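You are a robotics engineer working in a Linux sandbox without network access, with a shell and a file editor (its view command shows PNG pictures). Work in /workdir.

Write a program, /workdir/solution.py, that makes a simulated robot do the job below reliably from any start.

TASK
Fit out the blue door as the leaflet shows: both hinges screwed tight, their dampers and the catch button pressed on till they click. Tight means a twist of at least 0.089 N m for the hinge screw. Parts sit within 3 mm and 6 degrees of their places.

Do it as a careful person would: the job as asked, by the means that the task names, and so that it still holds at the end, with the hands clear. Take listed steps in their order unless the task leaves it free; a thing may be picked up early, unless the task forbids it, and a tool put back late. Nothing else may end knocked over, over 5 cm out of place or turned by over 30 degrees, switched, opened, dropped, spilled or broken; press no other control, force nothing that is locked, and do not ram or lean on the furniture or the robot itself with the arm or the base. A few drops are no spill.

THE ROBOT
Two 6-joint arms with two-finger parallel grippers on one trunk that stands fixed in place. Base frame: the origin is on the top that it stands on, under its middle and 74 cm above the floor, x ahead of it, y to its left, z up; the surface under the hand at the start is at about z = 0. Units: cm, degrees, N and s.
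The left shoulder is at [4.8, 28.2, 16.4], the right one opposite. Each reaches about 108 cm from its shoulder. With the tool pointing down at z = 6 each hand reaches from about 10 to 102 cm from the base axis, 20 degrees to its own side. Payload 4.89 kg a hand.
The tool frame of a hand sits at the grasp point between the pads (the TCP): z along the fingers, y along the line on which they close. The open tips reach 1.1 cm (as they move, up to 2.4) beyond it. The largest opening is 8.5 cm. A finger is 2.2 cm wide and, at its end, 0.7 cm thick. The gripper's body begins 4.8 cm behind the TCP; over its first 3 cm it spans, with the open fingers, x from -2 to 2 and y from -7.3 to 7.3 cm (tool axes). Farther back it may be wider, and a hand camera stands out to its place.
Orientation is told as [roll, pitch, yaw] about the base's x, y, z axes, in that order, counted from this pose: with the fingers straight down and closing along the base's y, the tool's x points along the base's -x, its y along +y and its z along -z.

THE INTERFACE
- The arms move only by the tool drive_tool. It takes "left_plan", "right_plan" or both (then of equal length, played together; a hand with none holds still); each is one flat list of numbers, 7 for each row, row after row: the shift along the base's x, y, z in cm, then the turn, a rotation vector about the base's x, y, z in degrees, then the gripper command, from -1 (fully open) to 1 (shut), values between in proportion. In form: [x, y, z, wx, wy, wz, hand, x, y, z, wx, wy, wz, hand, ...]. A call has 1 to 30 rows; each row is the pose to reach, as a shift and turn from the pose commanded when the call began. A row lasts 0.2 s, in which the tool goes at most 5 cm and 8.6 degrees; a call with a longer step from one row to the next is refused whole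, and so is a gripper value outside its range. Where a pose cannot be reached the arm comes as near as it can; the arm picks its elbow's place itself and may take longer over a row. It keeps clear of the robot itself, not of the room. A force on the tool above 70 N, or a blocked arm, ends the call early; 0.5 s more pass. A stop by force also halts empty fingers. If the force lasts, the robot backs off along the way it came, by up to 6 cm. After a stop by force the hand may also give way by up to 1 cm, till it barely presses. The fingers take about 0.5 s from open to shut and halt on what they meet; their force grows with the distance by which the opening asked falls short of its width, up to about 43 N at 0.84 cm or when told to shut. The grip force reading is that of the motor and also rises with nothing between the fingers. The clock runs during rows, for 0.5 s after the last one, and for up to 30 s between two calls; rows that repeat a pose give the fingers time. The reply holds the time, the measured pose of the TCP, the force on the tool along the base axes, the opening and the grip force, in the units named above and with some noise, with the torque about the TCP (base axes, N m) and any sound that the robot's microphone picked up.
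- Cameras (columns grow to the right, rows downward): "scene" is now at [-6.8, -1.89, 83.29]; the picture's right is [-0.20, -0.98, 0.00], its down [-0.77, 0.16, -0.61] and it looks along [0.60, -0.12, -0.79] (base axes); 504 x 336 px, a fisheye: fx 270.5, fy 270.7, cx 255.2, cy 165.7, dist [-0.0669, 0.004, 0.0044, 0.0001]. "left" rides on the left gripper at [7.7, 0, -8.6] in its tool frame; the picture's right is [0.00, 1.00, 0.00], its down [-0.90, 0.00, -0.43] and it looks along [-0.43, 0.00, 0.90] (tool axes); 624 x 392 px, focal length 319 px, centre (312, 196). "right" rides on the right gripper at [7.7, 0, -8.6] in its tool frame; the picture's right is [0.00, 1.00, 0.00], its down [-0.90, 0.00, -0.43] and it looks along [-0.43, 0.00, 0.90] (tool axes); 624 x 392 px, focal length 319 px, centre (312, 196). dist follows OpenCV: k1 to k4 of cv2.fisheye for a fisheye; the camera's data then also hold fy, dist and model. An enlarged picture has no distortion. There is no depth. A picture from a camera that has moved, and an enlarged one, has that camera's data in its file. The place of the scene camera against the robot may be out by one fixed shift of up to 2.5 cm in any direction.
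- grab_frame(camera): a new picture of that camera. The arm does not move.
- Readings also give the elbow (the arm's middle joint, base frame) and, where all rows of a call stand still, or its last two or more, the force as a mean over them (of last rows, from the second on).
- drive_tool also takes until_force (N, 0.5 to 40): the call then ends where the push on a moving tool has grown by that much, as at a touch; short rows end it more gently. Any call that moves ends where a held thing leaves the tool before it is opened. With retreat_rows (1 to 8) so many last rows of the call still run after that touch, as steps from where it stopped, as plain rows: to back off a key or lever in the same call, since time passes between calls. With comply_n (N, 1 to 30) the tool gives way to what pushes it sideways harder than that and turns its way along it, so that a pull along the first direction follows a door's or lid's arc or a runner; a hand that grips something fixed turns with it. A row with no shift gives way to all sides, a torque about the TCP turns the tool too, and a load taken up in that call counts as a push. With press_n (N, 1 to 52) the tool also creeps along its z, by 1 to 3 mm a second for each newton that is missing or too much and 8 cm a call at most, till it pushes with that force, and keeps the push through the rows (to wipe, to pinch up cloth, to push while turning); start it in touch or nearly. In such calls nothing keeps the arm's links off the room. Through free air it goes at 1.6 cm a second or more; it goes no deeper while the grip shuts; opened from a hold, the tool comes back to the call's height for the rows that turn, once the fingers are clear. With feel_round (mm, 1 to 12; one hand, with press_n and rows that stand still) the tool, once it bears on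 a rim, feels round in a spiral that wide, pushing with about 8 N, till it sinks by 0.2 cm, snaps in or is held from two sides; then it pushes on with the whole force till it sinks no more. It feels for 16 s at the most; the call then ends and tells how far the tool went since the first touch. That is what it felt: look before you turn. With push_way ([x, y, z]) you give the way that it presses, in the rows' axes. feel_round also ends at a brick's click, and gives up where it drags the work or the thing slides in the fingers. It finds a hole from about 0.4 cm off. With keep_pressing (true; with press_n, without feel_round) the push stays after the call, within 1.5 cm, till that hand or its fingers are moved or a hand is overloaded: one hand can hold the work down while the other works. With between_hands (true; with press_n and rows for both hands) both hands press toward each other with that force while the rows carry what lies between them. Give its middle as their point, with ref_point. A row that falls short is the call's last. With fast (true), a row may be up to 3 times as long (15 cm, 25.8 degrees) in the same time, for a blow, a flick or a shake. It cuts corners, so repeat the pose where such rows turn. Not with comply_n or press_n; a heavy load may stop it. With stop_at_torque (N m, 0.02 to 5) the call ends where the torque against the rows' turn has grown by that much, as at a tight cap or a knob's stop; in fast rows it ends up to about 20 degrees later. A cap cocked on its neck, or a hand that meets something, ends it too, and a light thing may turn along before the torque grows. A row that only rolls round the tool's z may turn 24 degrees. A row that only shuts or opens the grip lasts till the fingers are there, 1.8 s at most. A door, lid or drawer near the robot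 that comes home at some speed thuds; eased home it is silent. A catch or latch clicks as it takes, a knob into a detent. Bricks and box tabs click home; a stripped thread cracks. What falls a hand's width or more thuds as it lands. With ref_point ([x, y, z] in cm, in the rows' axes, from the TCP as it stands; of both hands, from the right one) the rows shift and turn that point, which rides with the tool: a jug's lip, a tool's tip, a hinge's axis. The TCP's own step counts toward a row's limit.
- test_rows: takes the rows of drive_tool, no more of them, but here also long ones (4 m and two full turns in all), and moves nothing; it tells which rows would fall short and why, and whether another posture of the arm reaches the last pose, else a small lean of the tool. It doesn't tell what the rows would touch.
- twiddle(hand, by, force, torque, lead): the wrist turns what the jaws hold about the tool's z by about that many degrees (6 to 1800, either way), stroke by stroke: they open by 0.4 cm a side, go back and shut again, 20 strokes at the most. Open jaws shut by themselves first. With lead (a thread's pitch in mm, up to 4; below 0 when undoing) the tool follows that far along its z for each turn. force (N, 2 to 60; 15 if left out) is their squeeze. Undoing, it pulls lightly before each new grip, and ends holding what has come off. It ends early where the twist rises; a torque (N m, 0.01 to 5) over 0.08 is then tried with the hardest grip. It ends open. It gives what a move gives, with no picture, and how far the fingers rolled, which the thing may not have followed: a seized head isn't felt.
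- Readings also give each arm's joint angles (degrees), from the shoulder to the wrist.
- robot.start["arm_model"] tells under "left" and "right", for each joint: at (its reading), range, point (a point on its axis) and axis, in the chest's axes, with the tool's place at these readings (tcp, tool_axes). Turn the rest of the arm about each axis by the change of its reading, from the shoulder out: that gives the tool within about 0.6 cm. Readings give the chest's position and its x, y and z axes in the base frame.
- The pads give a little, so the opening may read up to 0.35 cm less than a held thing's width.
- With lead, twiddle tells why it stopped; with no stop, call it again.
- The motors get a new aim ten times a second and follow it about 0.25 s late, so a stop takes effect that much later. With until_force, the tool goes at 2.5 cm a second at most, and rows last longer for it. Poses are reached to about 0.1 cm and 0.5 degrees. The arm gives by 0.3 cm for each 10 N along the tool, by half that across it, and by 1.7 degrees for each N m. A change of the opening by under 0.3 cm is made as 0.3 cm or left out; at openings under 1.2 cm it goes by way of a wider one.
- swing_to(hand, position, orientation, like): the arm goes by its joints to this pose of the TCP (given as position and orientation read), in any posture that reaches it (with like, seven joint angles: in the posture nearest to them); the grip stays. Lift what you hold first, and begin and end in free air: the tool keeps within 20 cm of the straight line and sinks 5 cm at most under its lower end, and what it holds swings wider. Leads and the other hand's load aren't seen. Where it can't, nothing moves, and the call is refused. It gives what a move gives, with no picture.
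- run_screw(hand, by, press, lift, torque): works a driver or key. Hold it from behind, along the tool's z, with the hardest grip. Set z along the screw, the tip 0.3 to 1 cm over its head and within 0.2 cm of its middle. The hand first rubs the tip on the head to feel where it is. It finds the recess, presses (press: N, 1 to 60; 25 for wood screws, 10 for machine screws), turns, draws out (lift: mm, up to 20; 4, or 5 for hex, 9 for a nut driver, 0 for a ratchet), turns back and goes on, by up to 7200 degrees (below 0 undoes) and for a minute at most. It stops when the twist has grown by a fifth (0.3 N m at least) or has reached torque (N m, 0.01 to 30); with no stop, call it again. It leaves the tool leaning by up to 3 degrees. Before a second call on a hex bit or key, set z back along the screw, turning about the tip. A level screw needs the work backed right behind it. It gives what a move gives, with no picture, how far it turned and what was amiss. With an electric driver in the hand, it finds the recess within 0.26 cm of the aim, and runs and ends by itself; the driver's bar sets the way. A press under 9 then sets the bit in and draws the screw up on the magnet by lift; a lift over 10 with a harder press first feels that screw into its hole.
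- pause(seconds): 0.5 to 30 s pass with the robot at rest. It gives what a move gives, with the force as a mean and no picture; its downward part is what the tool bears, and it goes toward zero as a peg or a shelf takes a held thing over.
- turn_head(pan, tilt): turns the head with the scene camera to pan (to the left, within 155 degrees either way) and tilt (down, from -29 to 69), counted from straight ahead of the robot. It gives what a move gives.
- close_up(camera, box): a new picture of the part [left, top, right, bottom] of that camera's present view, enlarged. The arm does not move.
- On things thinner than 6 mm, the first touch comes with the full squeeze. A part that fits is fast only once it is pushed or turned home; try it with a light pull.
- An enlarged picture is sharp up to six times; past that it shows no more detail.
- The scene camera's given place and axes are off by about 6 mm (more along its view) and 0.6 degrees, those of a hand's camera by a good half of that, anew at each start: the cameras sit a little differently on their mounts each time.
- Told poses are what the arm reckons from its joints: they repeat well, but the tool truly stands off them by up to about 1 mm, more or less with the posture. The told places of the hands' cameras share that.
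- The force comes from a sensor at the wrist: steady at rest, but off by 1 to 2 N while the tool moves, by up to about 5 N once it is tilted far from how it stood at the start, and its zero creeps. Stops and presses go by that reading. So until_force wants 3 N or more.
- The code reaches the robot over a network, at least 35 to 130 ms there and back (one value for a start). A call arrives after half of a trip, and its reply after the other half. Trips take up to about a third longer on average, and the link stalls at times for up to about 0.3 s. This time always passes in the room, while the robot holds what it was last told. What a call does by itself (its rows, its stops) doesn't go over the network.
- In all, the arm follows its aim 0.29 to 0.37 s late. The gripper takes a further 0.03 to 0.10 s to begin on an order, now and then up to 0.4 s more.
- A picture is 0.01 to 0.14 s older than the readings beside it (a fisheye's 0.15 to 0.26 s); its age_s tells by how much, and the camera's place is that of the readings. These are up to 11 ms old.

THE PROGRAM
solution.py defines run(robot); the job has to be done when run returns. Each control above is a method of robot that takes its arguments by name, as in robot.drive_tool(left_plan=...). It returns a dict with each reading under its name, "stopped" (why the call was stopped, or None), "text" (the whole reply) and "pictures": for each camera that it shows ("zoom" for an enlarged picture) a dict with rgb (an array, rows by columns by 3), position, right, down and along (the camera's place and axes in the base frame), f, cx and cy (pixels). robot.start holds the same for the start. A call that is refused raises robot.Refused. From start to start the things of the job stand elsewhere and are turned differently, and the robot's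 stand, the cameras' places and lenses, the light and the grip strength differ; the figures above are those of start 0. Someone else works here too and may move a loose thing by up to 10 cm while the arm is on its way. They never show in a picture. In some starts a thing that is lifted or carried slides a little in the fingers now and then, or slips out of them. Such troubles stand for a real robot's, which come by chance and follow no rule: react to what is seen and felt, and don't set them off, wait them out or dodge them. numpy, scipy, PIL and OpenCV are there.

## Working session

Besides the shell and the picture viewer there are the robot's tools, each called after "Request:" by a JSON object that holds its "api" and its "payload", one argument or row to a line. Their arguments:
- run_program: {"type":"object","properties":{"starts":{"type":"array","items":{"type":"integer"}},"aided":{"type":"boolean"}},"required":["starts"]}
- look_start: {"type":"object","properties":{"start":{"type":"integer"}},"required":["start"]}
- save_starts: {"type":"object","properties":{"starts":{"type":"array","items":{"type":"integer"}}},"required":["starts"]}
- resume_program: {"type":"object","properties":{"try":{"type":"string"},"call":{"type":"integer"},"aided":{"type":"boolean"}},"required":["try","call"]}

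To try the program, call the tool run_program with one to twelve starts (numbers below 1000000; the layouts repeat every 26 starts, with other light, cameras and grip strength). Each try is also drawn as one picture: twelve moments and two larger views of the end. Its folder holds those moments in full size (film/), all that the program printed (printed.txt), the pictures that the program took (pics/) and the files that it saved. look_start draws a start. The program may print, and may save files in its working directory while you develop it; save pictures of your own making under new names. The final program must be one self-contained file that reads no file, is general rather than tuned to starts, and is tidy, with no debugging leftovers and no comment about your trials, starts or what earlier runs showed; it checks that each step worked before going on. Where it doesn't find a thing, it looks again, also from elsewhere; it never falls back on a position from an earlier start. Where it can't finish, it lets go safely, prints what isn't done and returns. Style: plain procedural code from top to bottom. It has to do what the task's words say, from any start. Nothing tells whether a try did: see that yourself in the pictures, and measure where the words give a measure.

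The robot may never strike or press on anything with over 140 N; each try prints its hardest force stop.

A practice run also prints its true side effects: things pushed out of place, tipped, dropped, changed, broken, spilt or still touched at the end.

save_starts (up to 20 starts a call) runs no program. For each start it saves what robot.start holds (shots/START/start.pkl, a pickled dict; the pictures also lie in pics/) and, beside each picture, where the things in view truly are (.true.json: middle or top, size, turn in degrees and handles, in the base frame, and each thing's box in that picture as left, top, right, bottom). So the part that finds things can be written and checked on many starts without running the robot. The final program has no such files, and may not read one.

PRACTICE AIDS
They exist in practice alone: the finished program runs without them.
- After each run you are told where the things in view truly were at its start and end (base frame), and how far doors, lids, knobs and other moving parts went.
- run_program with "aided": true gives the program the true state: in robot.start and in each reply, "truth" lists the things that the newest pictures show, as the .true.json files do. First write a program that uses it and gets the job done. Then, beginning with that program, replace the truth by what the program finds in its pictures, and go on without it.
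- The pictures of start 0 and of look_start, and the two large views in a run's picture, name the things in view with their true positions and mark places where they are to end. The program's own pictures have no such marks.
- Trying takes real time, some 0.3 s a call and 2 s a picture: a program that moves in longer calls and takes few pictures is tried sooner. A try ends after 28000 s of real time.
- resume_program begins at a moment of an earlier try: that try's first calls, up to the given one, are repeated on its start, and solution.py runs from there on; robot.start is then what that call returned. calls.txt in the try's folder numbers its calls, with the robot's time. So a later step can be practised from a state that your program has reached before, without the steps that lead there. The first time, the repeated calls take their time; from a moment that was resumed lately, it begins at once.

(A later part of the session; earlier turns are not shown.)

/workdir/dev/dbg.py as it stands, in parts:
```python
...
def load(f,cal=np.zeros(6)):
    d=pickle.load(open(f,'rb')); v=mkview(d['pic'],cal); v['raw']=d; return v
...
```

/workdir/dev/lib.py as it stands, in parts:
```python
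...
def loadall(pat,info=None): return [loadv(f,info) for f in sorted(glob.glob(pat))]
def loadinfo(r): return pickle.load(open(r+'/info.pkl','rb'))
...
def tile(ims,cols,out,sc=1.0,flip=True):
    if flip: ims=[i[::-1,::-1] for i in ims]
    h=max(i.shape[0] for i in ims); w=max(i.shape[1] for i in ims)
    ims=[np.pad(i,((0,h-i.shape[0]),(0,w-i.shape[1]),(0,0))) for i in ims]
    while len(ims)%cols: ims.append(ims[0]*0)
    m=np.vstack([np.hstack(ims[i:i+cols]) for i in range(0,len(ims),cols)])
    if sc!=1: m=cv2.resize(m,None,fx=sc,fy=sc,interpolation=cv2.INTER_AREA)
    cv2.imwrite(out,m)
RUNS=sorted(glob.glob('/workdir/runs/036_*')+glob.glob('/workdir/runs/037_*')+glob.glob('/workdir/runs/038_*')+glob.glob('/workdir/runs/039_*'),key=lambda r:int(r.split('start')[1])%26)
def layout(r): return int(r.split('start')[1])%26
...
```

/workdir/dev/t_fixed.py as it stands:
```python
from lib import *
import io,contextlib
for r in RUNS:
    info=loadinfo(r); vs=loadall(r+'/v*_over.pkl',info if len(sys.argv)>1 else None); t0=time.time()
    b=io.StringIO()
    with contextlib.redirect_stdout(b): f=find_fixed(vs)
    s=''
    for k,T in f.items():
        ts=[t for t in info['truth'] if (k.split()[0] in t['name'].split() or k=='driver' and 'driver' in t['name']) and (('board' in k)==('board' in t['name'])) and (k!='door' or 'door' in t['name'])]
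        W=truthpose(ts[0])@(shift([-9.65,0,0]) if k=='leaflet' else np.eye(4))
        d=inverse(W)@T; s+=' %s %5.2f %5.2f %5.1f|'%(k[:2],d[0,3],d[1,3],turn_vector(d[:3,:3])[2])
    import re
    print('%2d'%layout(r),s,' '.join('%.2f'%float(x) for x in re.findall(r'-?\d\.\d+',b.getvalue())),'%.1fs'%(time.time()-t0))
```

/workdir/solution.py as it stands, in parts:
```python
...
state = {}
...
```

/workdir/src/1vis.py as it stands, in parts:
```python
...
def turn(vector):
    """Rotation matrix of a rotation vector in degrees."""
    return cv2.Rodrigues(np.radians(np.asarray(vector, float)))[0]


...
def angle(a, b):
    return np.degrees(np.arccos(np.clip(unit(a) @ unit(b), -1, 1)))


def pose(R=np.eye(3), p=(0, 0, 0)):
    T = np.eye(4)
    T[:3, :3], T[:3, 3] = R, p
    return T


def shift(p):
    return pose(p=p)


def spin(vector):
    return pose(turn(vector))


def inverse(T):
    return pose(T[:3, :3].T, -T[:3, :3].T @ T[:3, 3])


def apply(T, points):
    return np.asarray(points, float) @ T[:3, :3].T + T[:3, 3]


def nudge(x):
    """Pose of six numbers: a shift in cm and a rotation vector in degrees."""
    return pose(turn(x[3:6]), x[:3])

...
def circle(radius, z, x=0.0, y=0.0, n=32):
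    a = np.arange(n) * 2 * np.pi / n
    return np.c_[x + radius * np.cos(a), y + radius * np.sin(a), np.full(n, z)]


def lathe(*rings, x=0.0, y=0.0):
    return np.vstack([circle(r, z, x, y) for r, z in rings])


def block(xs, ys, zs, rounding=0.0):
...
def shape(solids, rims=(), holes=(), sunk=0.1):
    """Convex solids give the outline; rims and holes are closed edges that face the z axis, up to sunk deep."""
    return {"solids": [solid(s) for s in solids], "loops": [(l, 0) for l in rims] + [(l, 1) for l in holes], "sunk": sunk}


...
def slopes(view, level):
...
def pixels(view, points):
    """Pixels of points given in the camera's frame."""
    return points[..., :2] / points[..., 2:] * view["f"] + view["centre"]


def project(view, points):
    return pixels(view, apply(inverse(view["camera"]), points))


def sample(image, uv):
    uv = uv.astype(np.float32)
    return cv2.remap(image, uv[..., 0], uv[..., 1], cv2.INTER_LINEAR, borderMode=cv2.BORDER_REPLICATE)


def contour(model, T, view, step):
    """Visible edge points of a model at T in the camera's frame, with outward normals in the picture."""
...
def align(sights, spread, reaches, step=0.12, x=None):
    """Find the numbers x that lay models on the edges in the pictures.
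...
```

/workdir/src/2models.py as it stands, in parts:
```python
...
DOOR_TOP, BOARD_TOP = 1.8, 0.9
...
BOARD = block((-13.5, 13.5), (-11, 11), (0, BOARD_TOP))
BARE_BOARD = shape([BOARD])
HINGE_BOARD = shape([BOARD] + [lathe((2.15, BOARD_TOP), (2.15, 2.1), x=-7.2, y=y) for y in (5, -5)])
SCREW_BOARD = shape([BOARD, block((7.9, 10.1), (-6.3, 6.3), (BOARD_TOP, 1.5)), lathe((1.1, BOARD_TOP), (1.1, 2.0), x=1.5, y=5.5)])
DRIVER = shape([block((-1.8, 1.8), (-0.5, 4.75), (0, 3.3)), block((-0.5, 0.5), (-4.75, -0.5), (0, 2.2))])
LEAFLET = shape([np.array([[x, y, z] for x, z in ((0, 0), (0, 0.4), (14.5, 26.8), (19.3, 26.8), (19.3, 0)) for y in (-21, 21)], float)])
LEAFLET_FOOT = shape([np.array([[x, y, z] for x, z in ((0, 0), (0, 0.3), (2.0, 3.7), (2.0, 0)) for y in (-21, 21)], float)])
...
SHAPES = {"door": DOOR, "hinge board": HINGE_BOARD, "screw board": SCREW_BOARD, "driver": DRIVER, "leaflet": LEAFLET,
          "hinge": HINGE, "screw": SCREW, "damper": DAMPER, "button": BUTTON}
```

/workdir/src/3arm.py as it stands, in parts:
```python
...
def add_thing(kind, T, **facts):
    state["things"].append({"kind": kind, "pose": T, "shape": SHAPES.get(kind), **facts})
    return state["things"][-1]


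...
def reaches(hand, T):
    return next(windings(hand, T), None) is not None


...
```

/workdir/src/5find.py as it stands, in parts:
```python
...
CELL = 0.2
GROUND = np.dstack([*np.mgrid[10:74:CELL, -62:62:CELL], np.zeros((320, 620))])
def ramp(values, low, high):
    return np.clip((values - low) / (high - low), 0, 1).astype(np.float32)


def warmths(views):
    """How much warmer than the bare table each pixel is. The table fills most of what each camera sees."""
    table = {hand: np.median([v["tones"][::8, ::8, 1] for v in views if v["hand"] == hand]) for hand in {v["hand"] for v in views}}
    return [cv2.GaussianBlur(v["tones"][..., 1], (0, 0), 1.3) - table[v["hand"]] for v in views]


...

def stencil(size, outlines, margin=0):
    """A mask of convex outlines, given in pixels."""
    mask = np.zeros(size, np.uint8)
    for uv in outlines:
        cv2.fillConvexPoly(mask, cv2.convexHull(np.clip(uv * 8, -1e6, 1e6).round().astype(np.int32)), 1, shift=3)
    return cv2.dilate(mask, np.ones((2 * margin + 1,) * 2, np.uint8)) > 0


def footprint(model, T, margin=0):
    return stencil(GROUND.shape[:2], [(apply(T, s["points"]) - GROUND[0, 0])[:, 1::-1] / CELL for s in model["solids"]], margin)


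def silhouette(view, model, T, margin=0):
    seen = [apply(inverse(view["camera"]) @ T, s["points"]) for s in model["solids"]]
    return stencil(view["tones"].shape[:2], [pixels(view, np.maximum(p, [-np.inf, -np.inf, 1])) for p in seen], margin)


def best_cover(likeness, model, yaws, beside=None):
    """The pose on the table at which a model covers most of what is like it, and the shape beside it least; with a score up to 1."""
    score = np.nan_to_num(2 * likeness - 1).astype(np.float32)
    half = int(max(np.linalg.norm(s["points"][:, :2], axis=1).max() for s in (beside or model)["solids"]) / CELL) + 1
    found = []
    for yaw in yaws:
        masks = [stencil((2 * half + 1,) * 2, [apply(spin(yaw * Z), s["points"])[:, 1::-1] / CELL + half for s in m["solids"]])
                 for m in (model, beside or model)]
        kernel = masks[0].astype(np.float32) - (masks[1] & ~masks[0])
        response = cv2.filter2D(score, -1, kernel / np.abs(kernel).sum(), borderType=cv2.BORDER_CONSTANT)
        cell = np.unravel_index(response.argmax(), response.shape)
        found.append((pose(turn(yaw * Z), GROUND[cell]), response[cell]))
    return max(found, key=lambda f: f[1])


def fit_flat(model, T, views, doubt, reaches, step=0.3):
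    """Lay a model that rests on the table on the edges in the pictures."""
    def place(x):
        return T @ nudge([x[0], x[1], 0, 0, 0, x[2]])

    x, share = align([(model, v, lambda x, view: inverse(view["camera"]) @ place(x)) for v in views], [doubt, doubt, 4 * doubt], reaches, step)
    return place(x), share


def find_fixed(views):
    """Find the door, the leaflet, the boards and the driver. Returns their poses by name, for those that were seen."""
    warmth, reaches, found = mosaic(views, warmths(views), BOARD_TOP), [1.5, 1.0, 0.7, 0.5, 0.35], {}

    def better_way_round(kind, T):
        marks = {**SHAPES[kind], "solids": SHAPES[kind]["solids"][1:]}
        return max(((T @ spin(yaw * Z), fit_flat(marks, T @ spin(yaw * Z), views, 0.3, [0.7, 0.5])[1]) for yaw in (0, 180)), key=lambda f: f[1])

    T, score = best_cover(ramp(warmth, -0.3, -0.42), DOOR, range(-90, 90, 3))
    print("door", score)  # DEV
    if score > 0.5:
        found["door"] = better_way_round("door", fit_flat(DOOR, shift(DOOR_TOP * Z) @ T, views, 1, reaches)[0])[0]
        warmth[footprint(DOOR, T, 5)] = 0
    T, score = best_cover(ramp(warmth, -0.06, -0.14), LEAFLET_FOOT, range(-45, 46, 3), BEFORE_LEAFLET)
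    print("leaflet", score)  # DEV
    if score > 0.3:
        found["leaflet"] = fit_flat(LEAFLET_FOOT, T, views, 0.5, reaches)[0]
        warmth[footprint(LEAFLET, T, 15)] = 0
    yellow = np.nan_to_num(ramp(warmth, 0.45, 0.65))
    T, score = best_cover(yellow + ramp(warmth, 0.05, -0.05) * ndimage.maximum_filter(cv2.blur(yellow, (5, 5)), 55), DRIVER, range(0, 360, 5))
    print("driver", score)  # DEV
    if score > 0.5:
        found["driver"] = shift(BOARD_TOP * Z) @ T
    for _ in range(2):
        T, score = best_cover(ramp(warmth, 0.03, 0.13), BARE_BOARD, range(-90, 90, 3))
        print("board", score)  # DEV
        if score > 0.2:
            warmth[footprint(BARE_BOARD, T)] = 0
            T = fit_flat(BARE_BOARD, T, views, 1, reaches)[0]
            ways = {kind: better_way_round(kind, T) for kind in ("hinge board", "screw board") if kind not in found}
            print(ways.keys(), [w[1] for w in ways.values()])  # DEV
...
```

View /tmp/o.png

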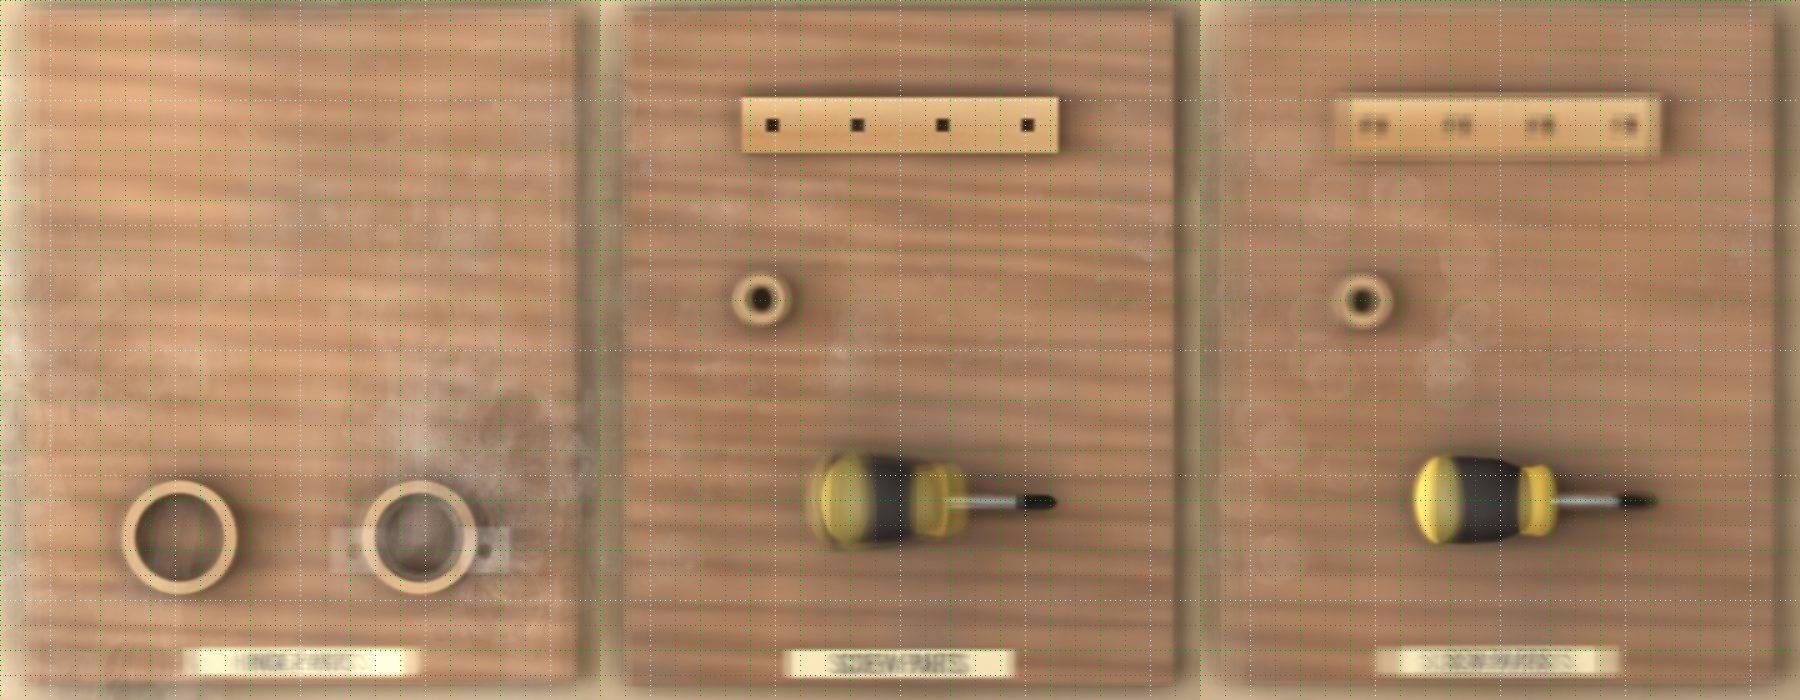

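```bash
cd /workdir; python3 - <<'E'
s=open('/workdir/src/2models.py').read()
a=s.index('HINGE_BOARD ='); b=s.index('LEAFLET =')
s=s[:a]+'''HINGE_BOARD = shape([BOARD] + [lathe((2.3, BOARD_TOP), (2.3, 2.1), x=-7.5, y=y) for y in (4.8, -4.8)])
SCREW_BOARD = shape([BOARD, block((7.9, 10.1), (-6.35, 6.35), (BOARD_TOP, 1.5)), lathe((1.15, BOARD_TOP), (1.15, 2.0), x=2.0, y=5.55)])
DRIVER = shape([apply(spin(-90 * X), lathe((1.3, -0.8), (1.8, 1.8), (1.8, 4.2), (1.0, 5.0))) + 1.65 * Z, block((-0.4, 0.4), (-4.8, -0.8), (0, 1.6))])
ROUND_DRIVER = shape([block((-3, 3), (-6, 6), (0, 1))])
'''+s[b:]
open('/workdir/src/2models.py','w').write(s)
s=open('/workdir/src/5find.py').read()
a=s.index('def warmths'); b=s.index('def stencil')
s=s[:a]+'''def against_table(views, channel):
    """How much one of the tones of each pixel exceeds that of the table, which fills most of what each camera sees."""
    table = {hand: np.median([v["tones"][::8, ::8, channel] for v in views if v["hand"] == hand]) for hand in {v["hand"] for v in views}}
    return [cv2.GaussianBlur(v["tones"][..., channel], (0, 0), 1.3) - table[v["hand"]] for v in views]


def mosaic(views, images, height):
    """The images that go with the views, laid on a level plane; NaN where none shows it."""
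    total, weight = 0.0, 0.0
    for view, image in zip(views, images):
        uv = project(view, GROUND + height * Z)
        values = sample(image, uv)
        w = np.clip(np.minimum(uv, np.array(image.shape[::-1]) - 1 - uv).min(2), 0, 60) * ~np.isnan(values)
        total, weight = total + w * np.nan_to_num(values), weight + w
    return np.where(weight > 0, total / (weight + 1e-6), np.nan)


'''+s[b:]
s=s.replace('mosaic(views, warmths(views), BOARD_TOP)','mosaic(views, against_table(views, 1), BOARD_TOP)')
a=s.index('    yellow = '); b=s.index('    print("driver"')
s=s[:a]+'''    black, yellow = (mosaic(views, against_table(views, channel), 2.5) for channel in (0, 2))
    T, score = best_cover(np.maximum(ramp(black, -0.5, -0.7), ramp(yellow, 0.02, 0.08)) * (warmth != 0), DRIVER, range(0, 360, 5), ROUND_DRIVER)
'''+s[b:]
s=s.replace('''        found["driver"] = shift(BOARD_TOP * Z) @ T''','''        found["driver"] = fit_flat(DRIVER, shift(BOARD_TOP * Z) @ T, views, 0.5, reaches[2:])[0]''')
open('/workdir/src/5find.py','w').write(s)
E
cd dev; OMP_NUM_THREADS=1 python3 t_fixed.py cal
```

```text
 0  do  0.04 -0.05  -0.0| le  0.14  0.15  -0.4| dr -0.15 -0.38  -2.3| sc  0.02 -0.09   0.3| hi  0.03 -0.08  -0.0| 0.90 0.85 0.87 0.75 0.19 0.74 0.71 0.70 3.8s
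 1  do -0.00 -0.10  -0.2| le  0.06  0.04  -0.1| dr  0.13 -0.39   0.6| sc -0.02 -0.08   0.0| hi -0.02 -0.06  -0.4| 0.93 0.92 0.87 0.82 0.21 0.73 0.70 0.64 4.0s
 2  do  0.04 -0.08  -0.4| le  0.31 -0.06   1.2| dr -0.08 -0.19  -0.8| sc -0.05 -0.04   0.4| hi  0.02 -0.11  -0.5| 0.92 0.92 0.83 0.86 0.16 0.70 0.72 0.58 3.9s
 3  do  0.06 -0.03  -0.0| le  0.14  0.08  -0.0| dr -0.12 -0.36  -2.2| sc  0.03 -0.08  -0.1| hi  0.11  0.00  -0.2| 0.90 0.85 0.87 0.80 0.17 0.75 0.70 0.63 3.8s
 4  do  0.02  0.04   0.4| le  0.00  0.07   0.5| dr -0.10 -0.25  -2.9| sc  0.05  0.06   0.0| hi  0.01  0.07   0.2| 0.93 0.84 0.81 0.81 0.18 0.74 0.76 0.70 3.8s
 5  do -0.08 -0.09   0.0| le  0.21 -0.05   0.9| dr -0.12  0.46  -0.2| sc -0.12  0.00  -0.1| hi -0.09 -0.13  -0.1| 0.89 0.77 0.86 0.78 0.19 0.74 0.70 0.70 3.8s
 6  do  0.08 -0.03  -0.0| le  0.38  0.01   1.2| dr -0.09 -0.33  -2.8| sc  0.04 -0.13   0.1| hi  0.09 -0.09  -0.0| 0.91 0.95 0.84 0.84 0.18 0.71 0.77 0.70 3.9s
 7  do -0.03 -0.03   0.0| le -0.09  0.04  -0.3| dr -0.22 -0.26  -3.0| sc -0.03  0.07  -0.1| hi -0.08 -0.01   0.2| 0.92 0.85 0.79 0.76 0.17 0.75 0.62 0.57 3.6s
 8  do -0.04 -0.02   0.1| le -0.01 -0.07   0.3| dr -0.17 -0.26  -3.1| hi -0.13 -0.07  -0.0| sc -0.03  0.05  -0.0| 0.92 0.82 0.81 0.77 0.77 0.18 0.71 0.80 3.6s
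 9  do -0.01  0.01   0.2| le  0.03 -0.06   0.5| dr -0.19 -0.29  -2.9| sc  0.02  0.03  -0.6| hi -0.04  0.03   0.2| 0.93 0.83 0.81 0.79 0.17 0.74 0.66 0.70 3.6s
10  do  0.02  0.06   0.1| le  0.00  0.06  -0.1| dr -0.06 -0.28  -0.5| sc -0.05  0.05  -0.1| hi -0.06 -0.01  -0.1| 0.91 0.92 0.84 0.82 0.15 0.70 0.70 0.63 3.8s
11  do  0.10  0.01  -0.2| le  0.39  0.05   1.0| dr -0.14 -0.29  -3.1| sc  0.04 -0.02  -0.1| hi  0.05  0.06   0.2| 0.91 0.76 0.80 0.76 0.18 0.74 0.68 0.72 3.8s
12  do -0.00  0.00  -0.1| le  0.14  0.13  -0.0| dr -0.18 -0.28  -2.2| sc -0.08 -0.06   0.3| hi  0.01 -0.01  -0.3| 0.91 0.81 0.83 0.70 0.14 0.74 0.69 0.74 3.6s
13  do -0.02  0.07  -0.2| le  0.05  0.07  -0.3| dr -0.13  0.45  -2.1| sc -0.03  0.11   0.0| hi -0.09  0.06  -0.4| 0.91 0.65 0.82 0.80 0.20 0.77 0.71 0.75 3.7s
14  do -0.06  0.04   0.3| le  0.01  0.13  -0.2| dr  0.08 -0.23   0.5| sc -0.01  0.12  -0.1| hi -0.08  0.05  -0.2| 0.91 0.79 0.81 0.75 0.17 0.76 0.73 0.58 3.6s
15  do -0.03 -0.02   0.1| le  0.03 -0.01  -0.2| dr -0.03 -0.19  -0.8| sc -0.01  0.01   0.4| hi -0.06  0.02  -0.5| 0.92 0.83 0.80 0.79 0.17 0.72 0.64 0.50 3.7s
16  do  0.03 -0.01   0.3| le -0.05 -0.03   0.3| dr -0.16 -0.23  -2.1| sc -0.05 -0.00  -0.1| hi -0.04 -0.11  -0.4| 0.91 0.90 0.84 0.83 0.13 0.72 0.72 0.76 3.7s
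17  do -0.07 -0.01   0.2| le  0.04 -0.13   0.2| dr -0.05 -0.33  -1.0| sc -0.09 -0.02  -0.5| hi -0.07 -0.01   0.0| 0.92 0.69 0.85 0.79 0.18 0.70 0.75 0.65 3.7s
18  do  0.06  0.00  -0.3| le  0.06 -0.09   0.2| dr -0.11 -0.28  -2.0| sc  0.00 -0.04  -0.1| hi  0.06 -0.11  -0.0| 0.92 0.91 0.82 0.82 0.17 0.75 0.73 0.68 3.7s
19  do -0.01 -0.00   0.1| le  0.04  0.06  -0.1| dr -0.15 -0.36  -2.1| sc -0.01 -0.08   0.0| hi -0.03  0.00  -0.1| 0.91 0.84 0.86 0.80 0.17 0.74 0.77 0.69 3.7s
20  do  0.04  0.03   0.0| le  0.06  0.02  -0.1| dr  0.00 -0.29  -0.6| sc -0.02 -0.00  -0.1| hi -0.00 -0.09   0.0| 0.92 0.87 0.86 0.73 0.15 0.71 0.71 0.61 3.6s
21  do -0.03 -0.01   0.1| le -0.11  0.09   0.1| dr -0.14 -0.27  -3.3| sc  0.03  0.01  -0.3| hi -0.05 -0.11   0.2| 0.89 0.84 0.85 0.78 0.16 0.73 0.73 0.53 3.8s
22  do -0.06 -0.02   0.0| le  0.16 -0.05   0.4| dr -0.22 -0.32  -2.2| hi  0.02 -0.04  -0.0| sc -0.09 -0.03   0.0| 0.90 0.94 0.86 0.74 0.67 0.16 0.71 0.71 3.6s
23  do -0.00  0.04  -0.5| le  0.10 -0.07   0.5| dr -0.21 -0.40  -2.2| sc  0.02 -0.00   0.2| hi  0.03 -0.03   0.2| 0.93 0.96 0.84 0.82 0.24 0.72 0.68 0.65 3.5s
24  do -0.03  0.09   0.2| le  0.20 -0.92   0.4| dr -0.14 -0.22  -2.5| sc -0.02  0.14  -0.0| hi -0.02  0.10  -0.3| 0.92 0.76 0.81 0.77 0.24 0.73 0.70 0.63 3.0s
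25  do  0.03 -0.04  -0.2| le  0.15  0.12   0.4| dr -0.09 -0.35  -0.7| sc -0.04 -0.09  -0.1| hi  0.04 -0.08  -0.2| 0.88 0.86 0.86 0.85 0.16 0.75 0.76 0.80 3.3s
```

```bash
cd /workdir; sed -i 's/found\["leaflet"\] = fit_flat(LEAFLET_FOOT, T, views, 0.5, reaches)\[0\]/found["leaflet"] = fit_flat(LEAFLET, T, views, 0.5, reaches[1:])[0]/' src/5find.py; python3 - <<'E'
s=open('/workdir/src/2models.py').read()
s=s.replace('''ROUND_DRIVER =''','''BOARD_LABEL = shape([block((-13.15, -11.9), (-4.65, 4.65), (BOARD_TOP - 0.02, BOARD_TOP))])
ROUND_DRIVER =''')
open('/workdir/src/2models.py','w').write(s)
E
cat >> src/5find.py <<'E'


def greyness(views):
    """A mosaic of how much greyer than the wood round it each place is, leaving out the things that are known."""
    images = []
    for view, warmth in zip(views, against_table(views, 1)):
        grey = cv2.morphologyEx(warmth, cv2.MORPH_BLACKHAT, np.ones((61, 61), np.uint8))
        for thing in state["things"]:
            if thing["kind"].endswith("board"):
                grey[silhouette(view, BOARD_LABEL, thing["pose"], 2)] -= 0.3
            else:
                grey[silhouette(view, thing["shape"], thing["pose"], 8 if thing["kind"] in ("driver", "leaflet") else 3)] = np.nan
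        images.append(grey)
    return np.nan_to_num(mosaic(views, images, 1.2))
E
cd dev; cat > t.py <<'E'
from lib import *
import io,contextlib
ims=[]; F={}
for r in RUNS:
    info=loadinfo(r); vs=loadall(r+'/v*_over.pkl',info)
    with contextlib.redirect_stdout(io.StringIO()): f=find_fixed(vs)
    F[r]=f
    state['things']=[]
    for k,T in f.items(): add_thing(k,T)
    g=greyness(vs)
    np.save('/tmp/g%d.npy'%layout(r),g)
    im=np.repeat(np.clip(g/.4*255,0,255)[...,None],3,2).astype(np.uint8)
    for t in info['parts']:
        c=(np.array(t['centre'])-GROUND[0,0])/CELL
        if 'screw' in t['name']: cv2.circle(im,(int(c[1]),int(c[0])),10,(0,160,0),1)
    ims.append(im)
pickle.dump(F,open('/tmp/fixed.pkl','wb'))
tile(ims[:12],3,'/tmp/o.png',.9); tile(ims[12:],3,'/tmp/o2.png',.9)
E
OMP_NUM_THREADS=1 python3 t.py
```

```text
(no output)
```

View /tmp/o.png

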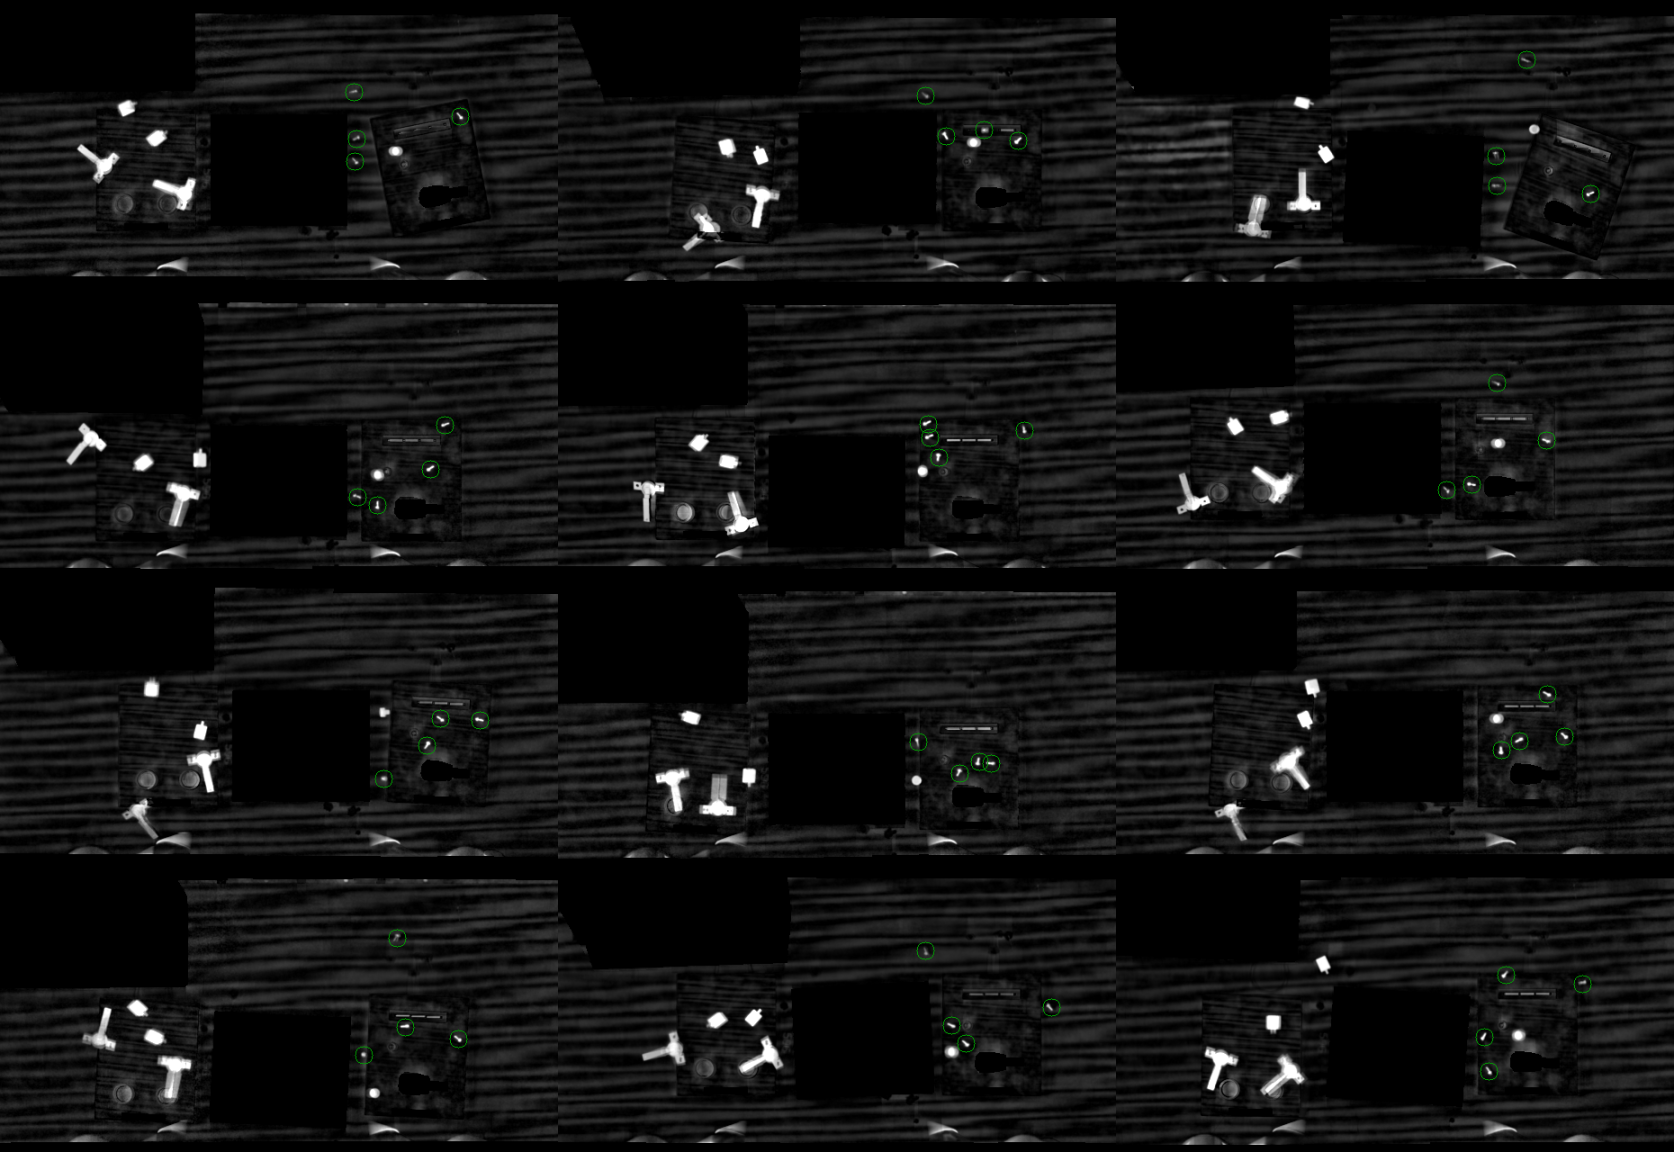

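```bash
cd /workdir; python3 - <<'E'
s=open('/workdir/src/5find.py').read()
s=s[:s.index('def greyness')]+'''def unknown(views, images):
    """A mosaic of the images without the places where a known thing or a board's label is."""
    for view, image in zip(views, images):
        for thing in state["things"]:
            if thing["kind"].endswith("board"):
                image[silhouette(view, BOARD_LABEL, thing["pose"], 3)] *= 0.3
            else:
                image[silhouette(view, thing["shape"], thing["pose"], 10 if thing["kind"] in ("driver", "leaflet") else 4)] = np.nan
    return np.nan_to_num(mosaic(views, images, 1.2))


def specks(view, warmth):
    """How much each pixel is like a small steel thing: greyer than what is round it, and rich in corners."""
    around = cv2.medianBlur(np.uint8(255 * ramp(warmth, -1, 1)), 41) / 127.5 - 1
    grey = cv2.GaussianBlur(np.float32(around - warmth), (0, 0), 2.5)
    corners = cv2.cornerMinEigenVal(cv2.GaussianBlur(view["tones"][..., 0], (0, 0), 1), 11)
    return np.maximum(grey, 0) * np.sqrt(np.maximum(corners, 0))
E'''[:-1]
open('/workdir/src/5find.py','w').write(s)
E
cd dev; cat > t.py <<'E'
from lib import *
F=pickle.load(open('/tmp/fixed.pkl','rb')); ims=[]
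for r in RUNS:
    info=loadinfo(r); vs=loadall(r+'/v*_over.pkl',info)
    state['things']=[]
    for k,T in F[r].items(): add_thing(k,T)
    W=against_table(vs,1)
    sp=unknown(vs,[specks(v,w) for v,w in zip(vs,W)])*1000
    g=unknown(vs,[-w for w in W])
    lab,n=ndimage.label(ndimage.binary_closing(g>.11,iterations=2)); out=[]
    big=np.zeros(g.shape,bool)
    for i in range(1,n+1):
        m=lab==i; a=m.sum()*CELL**2; c=GROUND[m].mean(0)
        if a<1.8 or c[0]<15: continue
        t=min(info['parts'],key=lambda t:np.linalg.norm(t['centre'][:2]-c[:2])); d=np.linalg.norm(t['centre'][:2]-c[:2])
        out.append('%s%.0f'%(t['name'].split()[-1][0] if d<3 else '?(%.0f,%.0f)'%tuple(c[:2]),a)); big|=m
    sp[ndimage.binary_dilation(big,iterations=3)]=0; sp[GROUND[...,0]<15]=0
    pk=np.argwhere((sp==ndimage.maximum_filter(sp,13))&(sp>.1)); pk=sorted(pk,key=lambda p:-sp[tuple(p)])[:8]
    o2=[]
    for p in pk:
        c=GROUND[tuple(p)]; t=min(info['parts'],key=lambda t:np.linalg.norm(t['centre'][:2]-c[:2])); d=np.linalg.norm(t['centre'][:2]-c[:2])
        o2.append('%s%.1f'%(t['name'].split()[-1][0]+'[%.1f]'%d if d<1.5 else '?(%.0f,%.0f)'%tuple(c[:2]),sp[tuple(p)]))
    print('%2d'%layout(r),' '.join(sorted(out)),'|',' '.join(o2))
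    ims.append(np.dstack([np.clip(g/.3*255,0,255)]*2+[np.clip(np.maximum(g/.3,sp/2)*255,0,255)]).astype(np.uint8))
tile(ims[:12],3,'/tmp/o.png',.9); tile(ims[12:],3,'/tmp/o2.png',.9)
E
OMP_NUM_THREADS=1 python3 t.py
```

```text
 0 ?(15,-23)9 b3 d8 d9 h21 h23 | s[0.5]65.4 s[0.4]40.8 ?(28,22)38.3 s[0.5]31.8 s[0.4]24.7 ?(44,25)22.8 ?(27,20)12.7 ?(24,-32)7.0
 1 ?(15,-23)10 b3 d8 d8 h23 h6 h7 | s[0.4]76.1 s[0.4]56.0 ?(25,31)40.9 s[0.0]33.4 s[0.5]24.4 ?(39,23)23.2 ?(26,29)10.5 b[1.4]10.4
 2 ?(15,-23)11 ?(15,24)8 ?(23,31)15 ?(39,50)11 ?(42,49)6 ?(46,40)3 b4 d8 d8 h21 | s[0.6]56.5 ?(30,30)30.0 s[0.5]25.2 s[0.5]22.8 s[0.7]20.6 ?(36,20)11.3 ?(29,24)9.6 ?(28,24)8.9
 3 ?(15,-23)8 b3 d8 d9 h19 h26 | s[0.4]78.8 s[0.4]75.3 s[0.4]52.1 s[0.6]33.4 ?(22,24)25.0 ?(21,22)18.8 ?(30,24)12.6 ?(34,32)11.9
 4 ?(15,-23)7 b3 d8 d8 h18 h21 | s[0.4]66.8 s[0.4]63.6 s[0.5]52.2 ?(30,39)47.9 s[0.6]46.5 ?(41,29)32.3 ?(28,24)26.9 ?(21,25)20.7
 5 b2 d7 d8 h21 h23 | s[0.5]68.3 s[0.4]50.4 ?(27,28)38.0 s[0.4]35.7 s[0.5]32.5 ?(26,25)24.6 b[1.2]10.1 ?(33,24)9.7
 6 ?(15,-23)9 b3 d8 d9 h20 h20 | s[0.4]75.5 s[0.4]65.3 s[0.6]60.9 s[0.0]40.5 ?(33,20)19.6 ?(35,14)15.5 ?(24,24)8.2 ?(15,26)7.1
 7 ?(15,-23)8 ?(22,26)15 b3 d8 d9 h20 | s[0.4]68.6 s[0.5]66.4 s[0.4]48.1 s[0.3]46.0 ?(22,34)23.7 ?(21,30)17.0 ?(30,26)16.8 ?(30,33)16.1
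 8 ?(15,-23)10 b3 d10 d8 h19 h20 | s[0.6]76.1 s[0.3]65.1 s[0.4]55.5 s[0.4]54.0 ?(35,21)12.6 ?(43,-21)7.2 b[1.4]6.9 ?(24,35)6.9
 9 ?(15,-23)9 b3 d8 d8 h12 h2 h21 | s[0.4]65.1 s[0.5]48.9 s[0.2]45.2 ?(40,29)32.1 ?(22,25)29.7 ?(34,25)23.2 s[0.5]22.4 ?(30,20)19.4
10 ?(15,-23)8 b2 d8 d8 h22 h26 | s[0.4]62.5 s[0.6]51.8 s[0.7]35.4 ?(28,21)33.3 s[0.4]17.3 b[1.3]10.5 ?(30,34)10.1 ?(38,29)9.5
11 ?(15,-23)12 b3 d8 d8 h17 h20 | s[0.4]64.2 s[0.4]54.6 s[0.6]49.9 s[0.5]33.4 ?(23,28)33.2 ?(30,35)31.1 ?(36,27)14.5 ?(31,24)14.0
12 ?(15,-23)10 b3 d10 d9 h16 h22 | s[0.4]78.4 s[0.5]62.8 s[0.4]33.6 s[0.4]18.4 ?(28,32)16.5 ?(27,34)16.5 ?(35,28)12.2 ?(39,23)10.7
13 ?(15,-23)10 b3 d8 d8 h22 h25 | s[0.4]66.0 s[0.6]62.6 s[0.6]52.8 ?(37,31)19.1 s[0.4]18.0 ?(30,33)12.4 ?(70,-28)9.3 ?(43,33)9.1
14 ?(15,-23)6 b2 d7 d8 h14 h26 | s[0.6]74.2 s[0.6]69.2 s[0.4]59.0 s[0.3]44.7 ?(28,26)23.2 ?(37,36)18.9 ?(27,25)15.7 ?(34,31)14.4
15 ?(15,-24)6 b3 d8 d9 h17 h25 | s[0.4]60.0 s[0.4]59.4 s[0.3]34.2 s[0.6]28.8 ?(30,28)22.3 ?(34,33)20.8 ?(23,32)16.3 ?(37,22)13.4
16 ?(15,-23)9 b2 d8 d8 h22 h26 | s[0.4]58.4 s[0.7]56.8 s[0.4]54.4 s[0.3]27.7 ?(70,-17)9.5 b[1.3]9.3 ?(28,-23)6.2 ?(19,-30)6.0
17 b3 d10 d9 h20 h23 | s[0.5]58.3 s[0.6]51.5 s[0.4]32.8 s[0.5]24.9 ?(27,30)16.7 ?(41,-21)11.1 ?(34,44)10.1 b[1.3]10.1
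18 ?(15,-24)6 b3 d8 d8 h18 h26 | s[0.3]63.7 s[0.7]49.4 s[0.5]39.7 ?(22,23)24.1 ?(25,32)24.0 s[0.4]16.2 ?(43,20)11.3 ?(33,-34)8.8
19 ?(15,-23)9 b3 d8 d8 h21 h25 | s[0.4]72.8 s[0.4]52.9 s[0.5]38.2 ?(25,28)23.5 s[0.5]20.3 ?(70,-33)10.9 ?(71,3)9.7 ?(32,29)9.5
20 ?(16,-23)9 b3 d8 d8 h21 h25 | s[0.4]66.3 s[0.1]42.4 s[0.4]40.4 ?(28,31)27.4 s[0.3]25.9 ?(43,23)23.5 ?(28,29)18.3 ?(41,19)11.0
21 ?(15,-23)12 b3 d8 d9 h15 h24 | ?(27,27)57.6 s[0.6]56.2 s[0.1]44.4 s[0.5]38.0 s[0.4]23.8 ?(35,29)23.3 ?(34,21)12.5 ?(33,22)11.5
22 ?(15,-23)8 b3 d8 d8 h21 h27 | s[0.4]59.0 s[0.3]58.6 s[0.7]46.0 s[0.4]29.3 ?(29,19)15.8 ?(36,34)11.1 ?(43,34)8.2 ?(50,26)7.1
23 b3 d10 d8 h15 h22 | s[0.4]53.1 s[0.5]47.3 s[0.5]35.7 s[0.4]30.9 ?(37,14)17.4 ?(29,24)15.1 ?(29,25)12.3 ?(24,16)9.6
24 ?(15,-24)6 b3 d8 d8 h14 h26 | s[0.5]66.8 s[0.7]56.3 s[0.6]53.3 ?(24,34)41.0 s[0.4]33.9 ?(30,29)20.1 ?(33,36)11.5 ?(29,43)10.3
25 ?(15,-23)10 b3 d8 d8 h16 h26 | s[0.4]73.3 s[0.7]62.3 s[0.2]58.8 s[0.4]46.4 ?(35,22)25.5 ?(36,29)14.1 ?(37,27)10.3 ?(70,-15)8.4
```

```bash
cd /workdir; python3 - <<'E'
s=open('/workdir/src/5find.py').read()
a=s.index('def best_cover'); b=s.index('def fit_flat')
s=s[:a]+'''def best_cover(likeness, model, yaws, beside=None):
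    """The pose on the table at which a model covers what is like it and has the unlike beside it, with a score up to 1."""
    likeness = np.nan_to_num(likeness, nan=0.5).astype(np.float32)
    half = int(max(np.linalg.norm(s["points"][:, :2], axis=1).max() for s in (beside or model)["solids"]) / CELL) + 7
    found = []
    for yaw in yaws:
        inner, outer = (stencil((2 * half + 1,) * 2, [apply(spin(yaw * Z), s["points"])[:, 1::-1] / CELL + half for s in m["solids"]], margin)
                        for m, margin in ((model, 0), (beside, 0) if beside else (model, 6)))
        outer &= ~inner
        response = cv2.filter2D(likeness, -1, np.float32(inner / inner.sum() - outer / outer.sum()))
        cell = np.unravel_index(response.argmax(), response.shape)
        found.append((pose(turn(yaw * Z), GROUND[cell]), response[cell]))
    return max(found, key=lambda f: f[1])


'''+s[b:]
s=s.replace(', range(0, 360, 5), ROUND_DRIVER)',', range(0, 360, 5))')
s+='''

def candidates(views, kind):
    """Poses at which a part of this kind may lie, the likeliest first."""
    warmths = against_table(views, 1)
    if kind == "screw":
        likeness = unknown(views, [specks(v, w) / 0.05 for v, w in zip(views, warmths)])
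    else:
        likeness = unknown(views, [ramp(w, -0.03, -0.2) for w in warmths])
    likeness[GROUND[..., 0] < 14] = 0
    while True:
        T, score = best_cover(likeness, SHAPES[kind], range(0, 360, 10) if kind in ("hinge", "damper") else [0])
        print("cand", kind, T[:2, 3], score)  # DEV
        if score < (0.08 if kind == "screw" else 0.3):
            return
        yield T
        likeness[footprint(SHAPES[kind], T, 4)] = 0
'''
open('/workdir/src/5find.py','w').write(s)
s=open('/workdir/src/2models.py').read()
s=s.replace('ROUND_DRIVER = shape([block((-3, 3), (-6, 6), (0, 1))])\n','')
s+='''# How many there are of each part, its middle, and how far round that a picture of it should reach.
PARTS = {"hinge": (2, [2.72, 0, 0.25], 6.0), "damper": (2, [-0.45, 0, 0.95], 3.2), "button": (1, [0, 0, 0], 2.4), "screw": (4, [0, 0, -0.38], 2.0)}
'''
open('/workdir/src/2models.py','w').write(s)
E
cat > src/6locate.py <<'E'

# ---------------------------------------------------------------- finding a part from close by

def attitudes(kind):
    """The ways in which a part may lie."""
    if kind in ("screw", "button"):
        return [np.eye(3), turn(180 * Y)] + [turn(yaw * Z) @ turn(tilt * Y) for tilt in (25, 55, 79, 100, 130, 155) for yaw in range(0, 360, 18)]
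    leans = [np.eye(3)] + [turn(22 * turn(way * Z) @ X) for way in range(0, 360, 60)] + [turn(roll * X) for roll in (90, 180, 270)]
    return [turn(yaw * Z) @ lean for lean in leans for yaw in range(0, 360, 15)]


def edge_maps(view):
    """A quarter-size map of the edges that face each of eight ways."""
    gx, gy = slopes(view, 2)
    maps = []
    for way in np.arange(8) * np.pi / 8:
        across, along = (np.linalg.norm(gx * np.cos(a) + gy * np.sin(a), axis=2) for a in (way, way + np.pi / 2))
        strength = np.maximum(across - 0.6 * along, 0)
        maps.append(np.pad(cv2.GaussianBlur(cv2.dilate(np.float32(strength ** 2 / (strength ** 2 + 0.05 ** 2)), np.ones((3, 3))), (0, 0), 1.2), 40))
    return np.array(maps)


def rough_poses(kind, views, centre):
    """For each attitude, the place near centre where the outline best meets the edges in all views; the best first."""
    _, middle, radius = PARTS[kind]
    reach, step = 0.9 + radius / 10, radius / 20
    grid = centre + np.mgrid[-reach:reach:step, -reach:reach:step, -1.2:1.6:step].reshape(3, -1).T
    moves = [np.clip(np.round((project(v, grid) - project(v, centre)) / 4).astype(int), -40, 40) + 40 for v in views]
    maps, found = [edge_maps(v) for v in views], []
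    for R in attitudes(kind):
        score = np.zeros(len(grid))
        for view, moved, edges in zip(views, moves, maps):
            T = inverse(view["camera"]) @ pose(R, centre - R @ middle)
            points, normals, _ = contour({**SHAPES[kind], "loops": []}, T, view, radius / 16)
            ways = np.round(np.arctan2(normals[:, 1], normals[:, 0]) * 8 / np.pi).astype(int) % 8
            cells = np.round(pixels(view, apply(T, points)) / 4).astype(int)
            if len(points):
                score += np.mean([edges[w, v:v + 81, u:u + 81] for w, (u, v) in zip(ways, cells)], 0)[moved[:, 1], moved[:, 0]]
        found.append((score.max(), pose(R, grid[score.argmax()] - R @ middle)))
    return [T for _, T in sorted(found, key=lambda f: -f[0])]


def fit_free(kind, T, views, spread, reaches):
    """Lay a part on the edges in the pictures, shifting and turning it about its middle."""
    middle = shift(apply(T, PARTS[kind][1]))

    def place(x):
        return middle @ nudge(x) @ inverse(middle) @ T

    x, share = align([(SHAPES[kind], v, lambda x, view: inverse(view["camera"]) @ place(x)) for v in views], spread, reaches, PARTS[kind][2] / 45)
    return place(x), share


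def locate(kind, views, centre):
    """The pose of a part near centre, and the share of its outline that the pictures show."""
    reaches = PARTS[kind][2] * np.array([0.1, 0.08, 0.06, 0.045, 0.035, 0.03])
    fits = [fit_free(kind, T, views, [0.5] * 3 + [20] * 3, reaches) for T in rough_poses(kind, views, centre)[:6]]
    return max(fits, key=lambda f: f[1])
E
cd dev; cat > t_loc.py <<'E'
from lib import *
kind=sys.argv[1]; res={}; rng=np.random.default_rng(1)
for r in RUNS:
    info=loadinfo(r)
    for i,t in enumerate(info['parts']):
        if not t['name'].endswith(kind): continue
        vs=loadall(r+'/v*_%s%d.pkl'%(kind,i))
        if len(vs)<2: continue
        t0=time.time(); c=np.array([*t['centre'][:2],1.2])+[*rng.uniform(-.5,.5,2),0]
        T,s=locate(kind,vs,c)
        d=apply(T,PARTS[kind][1])-t['centre']; tilt=angle(T[:3,2],Z)
        dy=(np.degrees(np.arctan2(T[1,0],T[0,0]))-t['yaw']-90+180)%360-180 if kind in('hinge','damper') else 0
        res[r,i]=(T,s)
        print('%2d %d d'%(layout(r),i),d.round(2),'tilt %.0f/%d dyaw %.0f share %.2f %.1fs'%(tilt,t['tilt'],dy,s,time.time()-t0),'<<<' if np.linalg.norm(d)>.35 or abs(tilt-t['tilt'])>5 or abs(dy)>8 else '')
pickle.dump(res,open('/tmp/loc_%s.pkl'%kind,'wb'))
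E
(OMP_NUM_THREADS=1 python3 t_loc.py screw > /tmp/s.txt &  OMP_NUM_THREADS=1 python3 t_loc.py hinge > /tmp/h.txt; wait); head -12 /tmp/s.txt; grep '<<' /tmp/s.txt; head -12 /tmp/h.txt; grep '<<' /tmp/h.txt
```

```text
 0 2 d [-0.02 -0.09 -0.13] tilt 77/78 dyaw 0 share 0.42 0.5s 
 0 3 d [ 0.04 -0.09 -0.07] tilt 79/78 dyaw 0 share 0.50 0.4s 
 0 4 d [-0.06 -0.07 -0.04] tilt 77/79 dyaw 0 share 0.36 0.5s 
 0 8 d [-0.02 -0.07 -0.08] tilt 78/78 dyaw 0 share 0.42 0.5s 
 1 2 d [0.08 0.01 0.06] tilt 79/79 dyaw 0 share 0.59 0.4s 
 1 3 d [ 0.09 -0.03 -0.04] tilt 5/0 dyaw 0 share 0.42 0.4s 
 1 4 d [ 0.   -0.05  0.07] tilt 80/79 dyaw 0 share 0.44 0.4s 
 1 5 d [-0.   -0.03  0.04] tilt 79/79 dyaw 0 share 0.53 0.5s 
 2 2 d [-0.04  0.01  0.02] tilt 80/79 dyaw 0 share 0.40 0.5s 
 2 5 d [-0.06  0.09  0.01] tilt 75/79 dyaw 0 share 0.43 0.5s 
 2 6 d [ 0.02 -0.02 -0.07] tilt 79/78 dyaw 0 share 0.53 0.5s 
 2 7 d [-0.01  0.02 -0.05] tilt 80/78 dyaw 0 share 0.52 0.5s 
 3 5 d [ 0.02  0.02 -0.04] tilt 73/79 dyaw 0 share 0.40 0.5s <<<
 5 5 d [-0.05 -0.03  0.06] tilt 72/79 dyaw 0 share 0.41 0.5s <<<
 6 5 d [ 0.16 -0.04 -0.05] tilt 72/79 dyaw 0 share 0.46 0.5s <<<
10 2 d [-0.03 -0.06  0.03] tilt 73/79 dyaw 0 share 0.38 0.5s <<<
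10 6 d [-0.04 -0.02  0.02] tilt 73/79 dyaw 0 share 0.42 0.4s <<<
12 5 d [ 0.08 -0.1  -0.12] tilt 72/78 dyaw 0 share 0.36 0.4s <<<
14 5 d [-0.05  0.05 -0.01] tilt 72/79 dyaw 0 share 0.45 0.4s <<<
16 5 d [0.92 1.1  0.71] tilt 73/79 dyaw 0 share 0.06 0.5s <<<
16 6 d [-0.05  0.   -0.02] tilt 73/79 dyaw 0 share 0.39 0.4s <<<
17 6 d [-0.07  0.03 -0.03] tilt 69/79 dyaw 0 share 0.37 0.4s <<<
21 2 d [ 0.04  0.04 -0.21] tilt 71/78 dyaw 0 share 0.35 0.5s <<<
21 7 d [ 0.04  0.08 -0.04] tilt 71/79 dyaw 0 share 0.43 0.4s <<<
 0 0 d [-0.01 -0.07  0.02] tilt 27/27 dyaw 1 share 0.72 2.3s 
 0 1 d [ 0.06 -0.02  0.09] tilt 19/18 dyaw 1 share 0.74 2.1s 
 1 0 d [ 0.12 -0.    0.01] tilt 27/27 dyaw -2 share 0.64 2.0s 
 1 1 d [ 0.02 -0.07  0.03] tilt 18/18 dyaw 0 share 0.66 2.2s 
 2 0 d [0.   0.05 0.03] tilt 6/7 dyaw 0 share 0.67 2.1s 
 2 1 d [-0.01  0.04 -0.03] tilt 0/0 dyaw -1 share 0.69 2.3s 
 3 0 d [0.11 0.   0.05] tilt 24/24 dyaw 5 share 0.65 2.0s 
 3 1 d [0.08 0.03 0.02] tilt 7/7 dyaw -1 share 0.60 2.0s 
 4 0 d [-0.06 -0.01  0.08] tilt 28/28 dyaw 7 share 0.71 2.1s 
 4 1 d [-0.01  0.    0.  ] tilt 12/12 dyaw 0 share 0.73 2.0s 
 5 0 d [-0.05 -0.09  0.01] tilt 27/27 dyaw 0 share 0.76 2.0s 
 5 1 d [-0.05 -0.12  0.01] tilt 18/18 dyaw 0 share 0.75 2.3s 
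```

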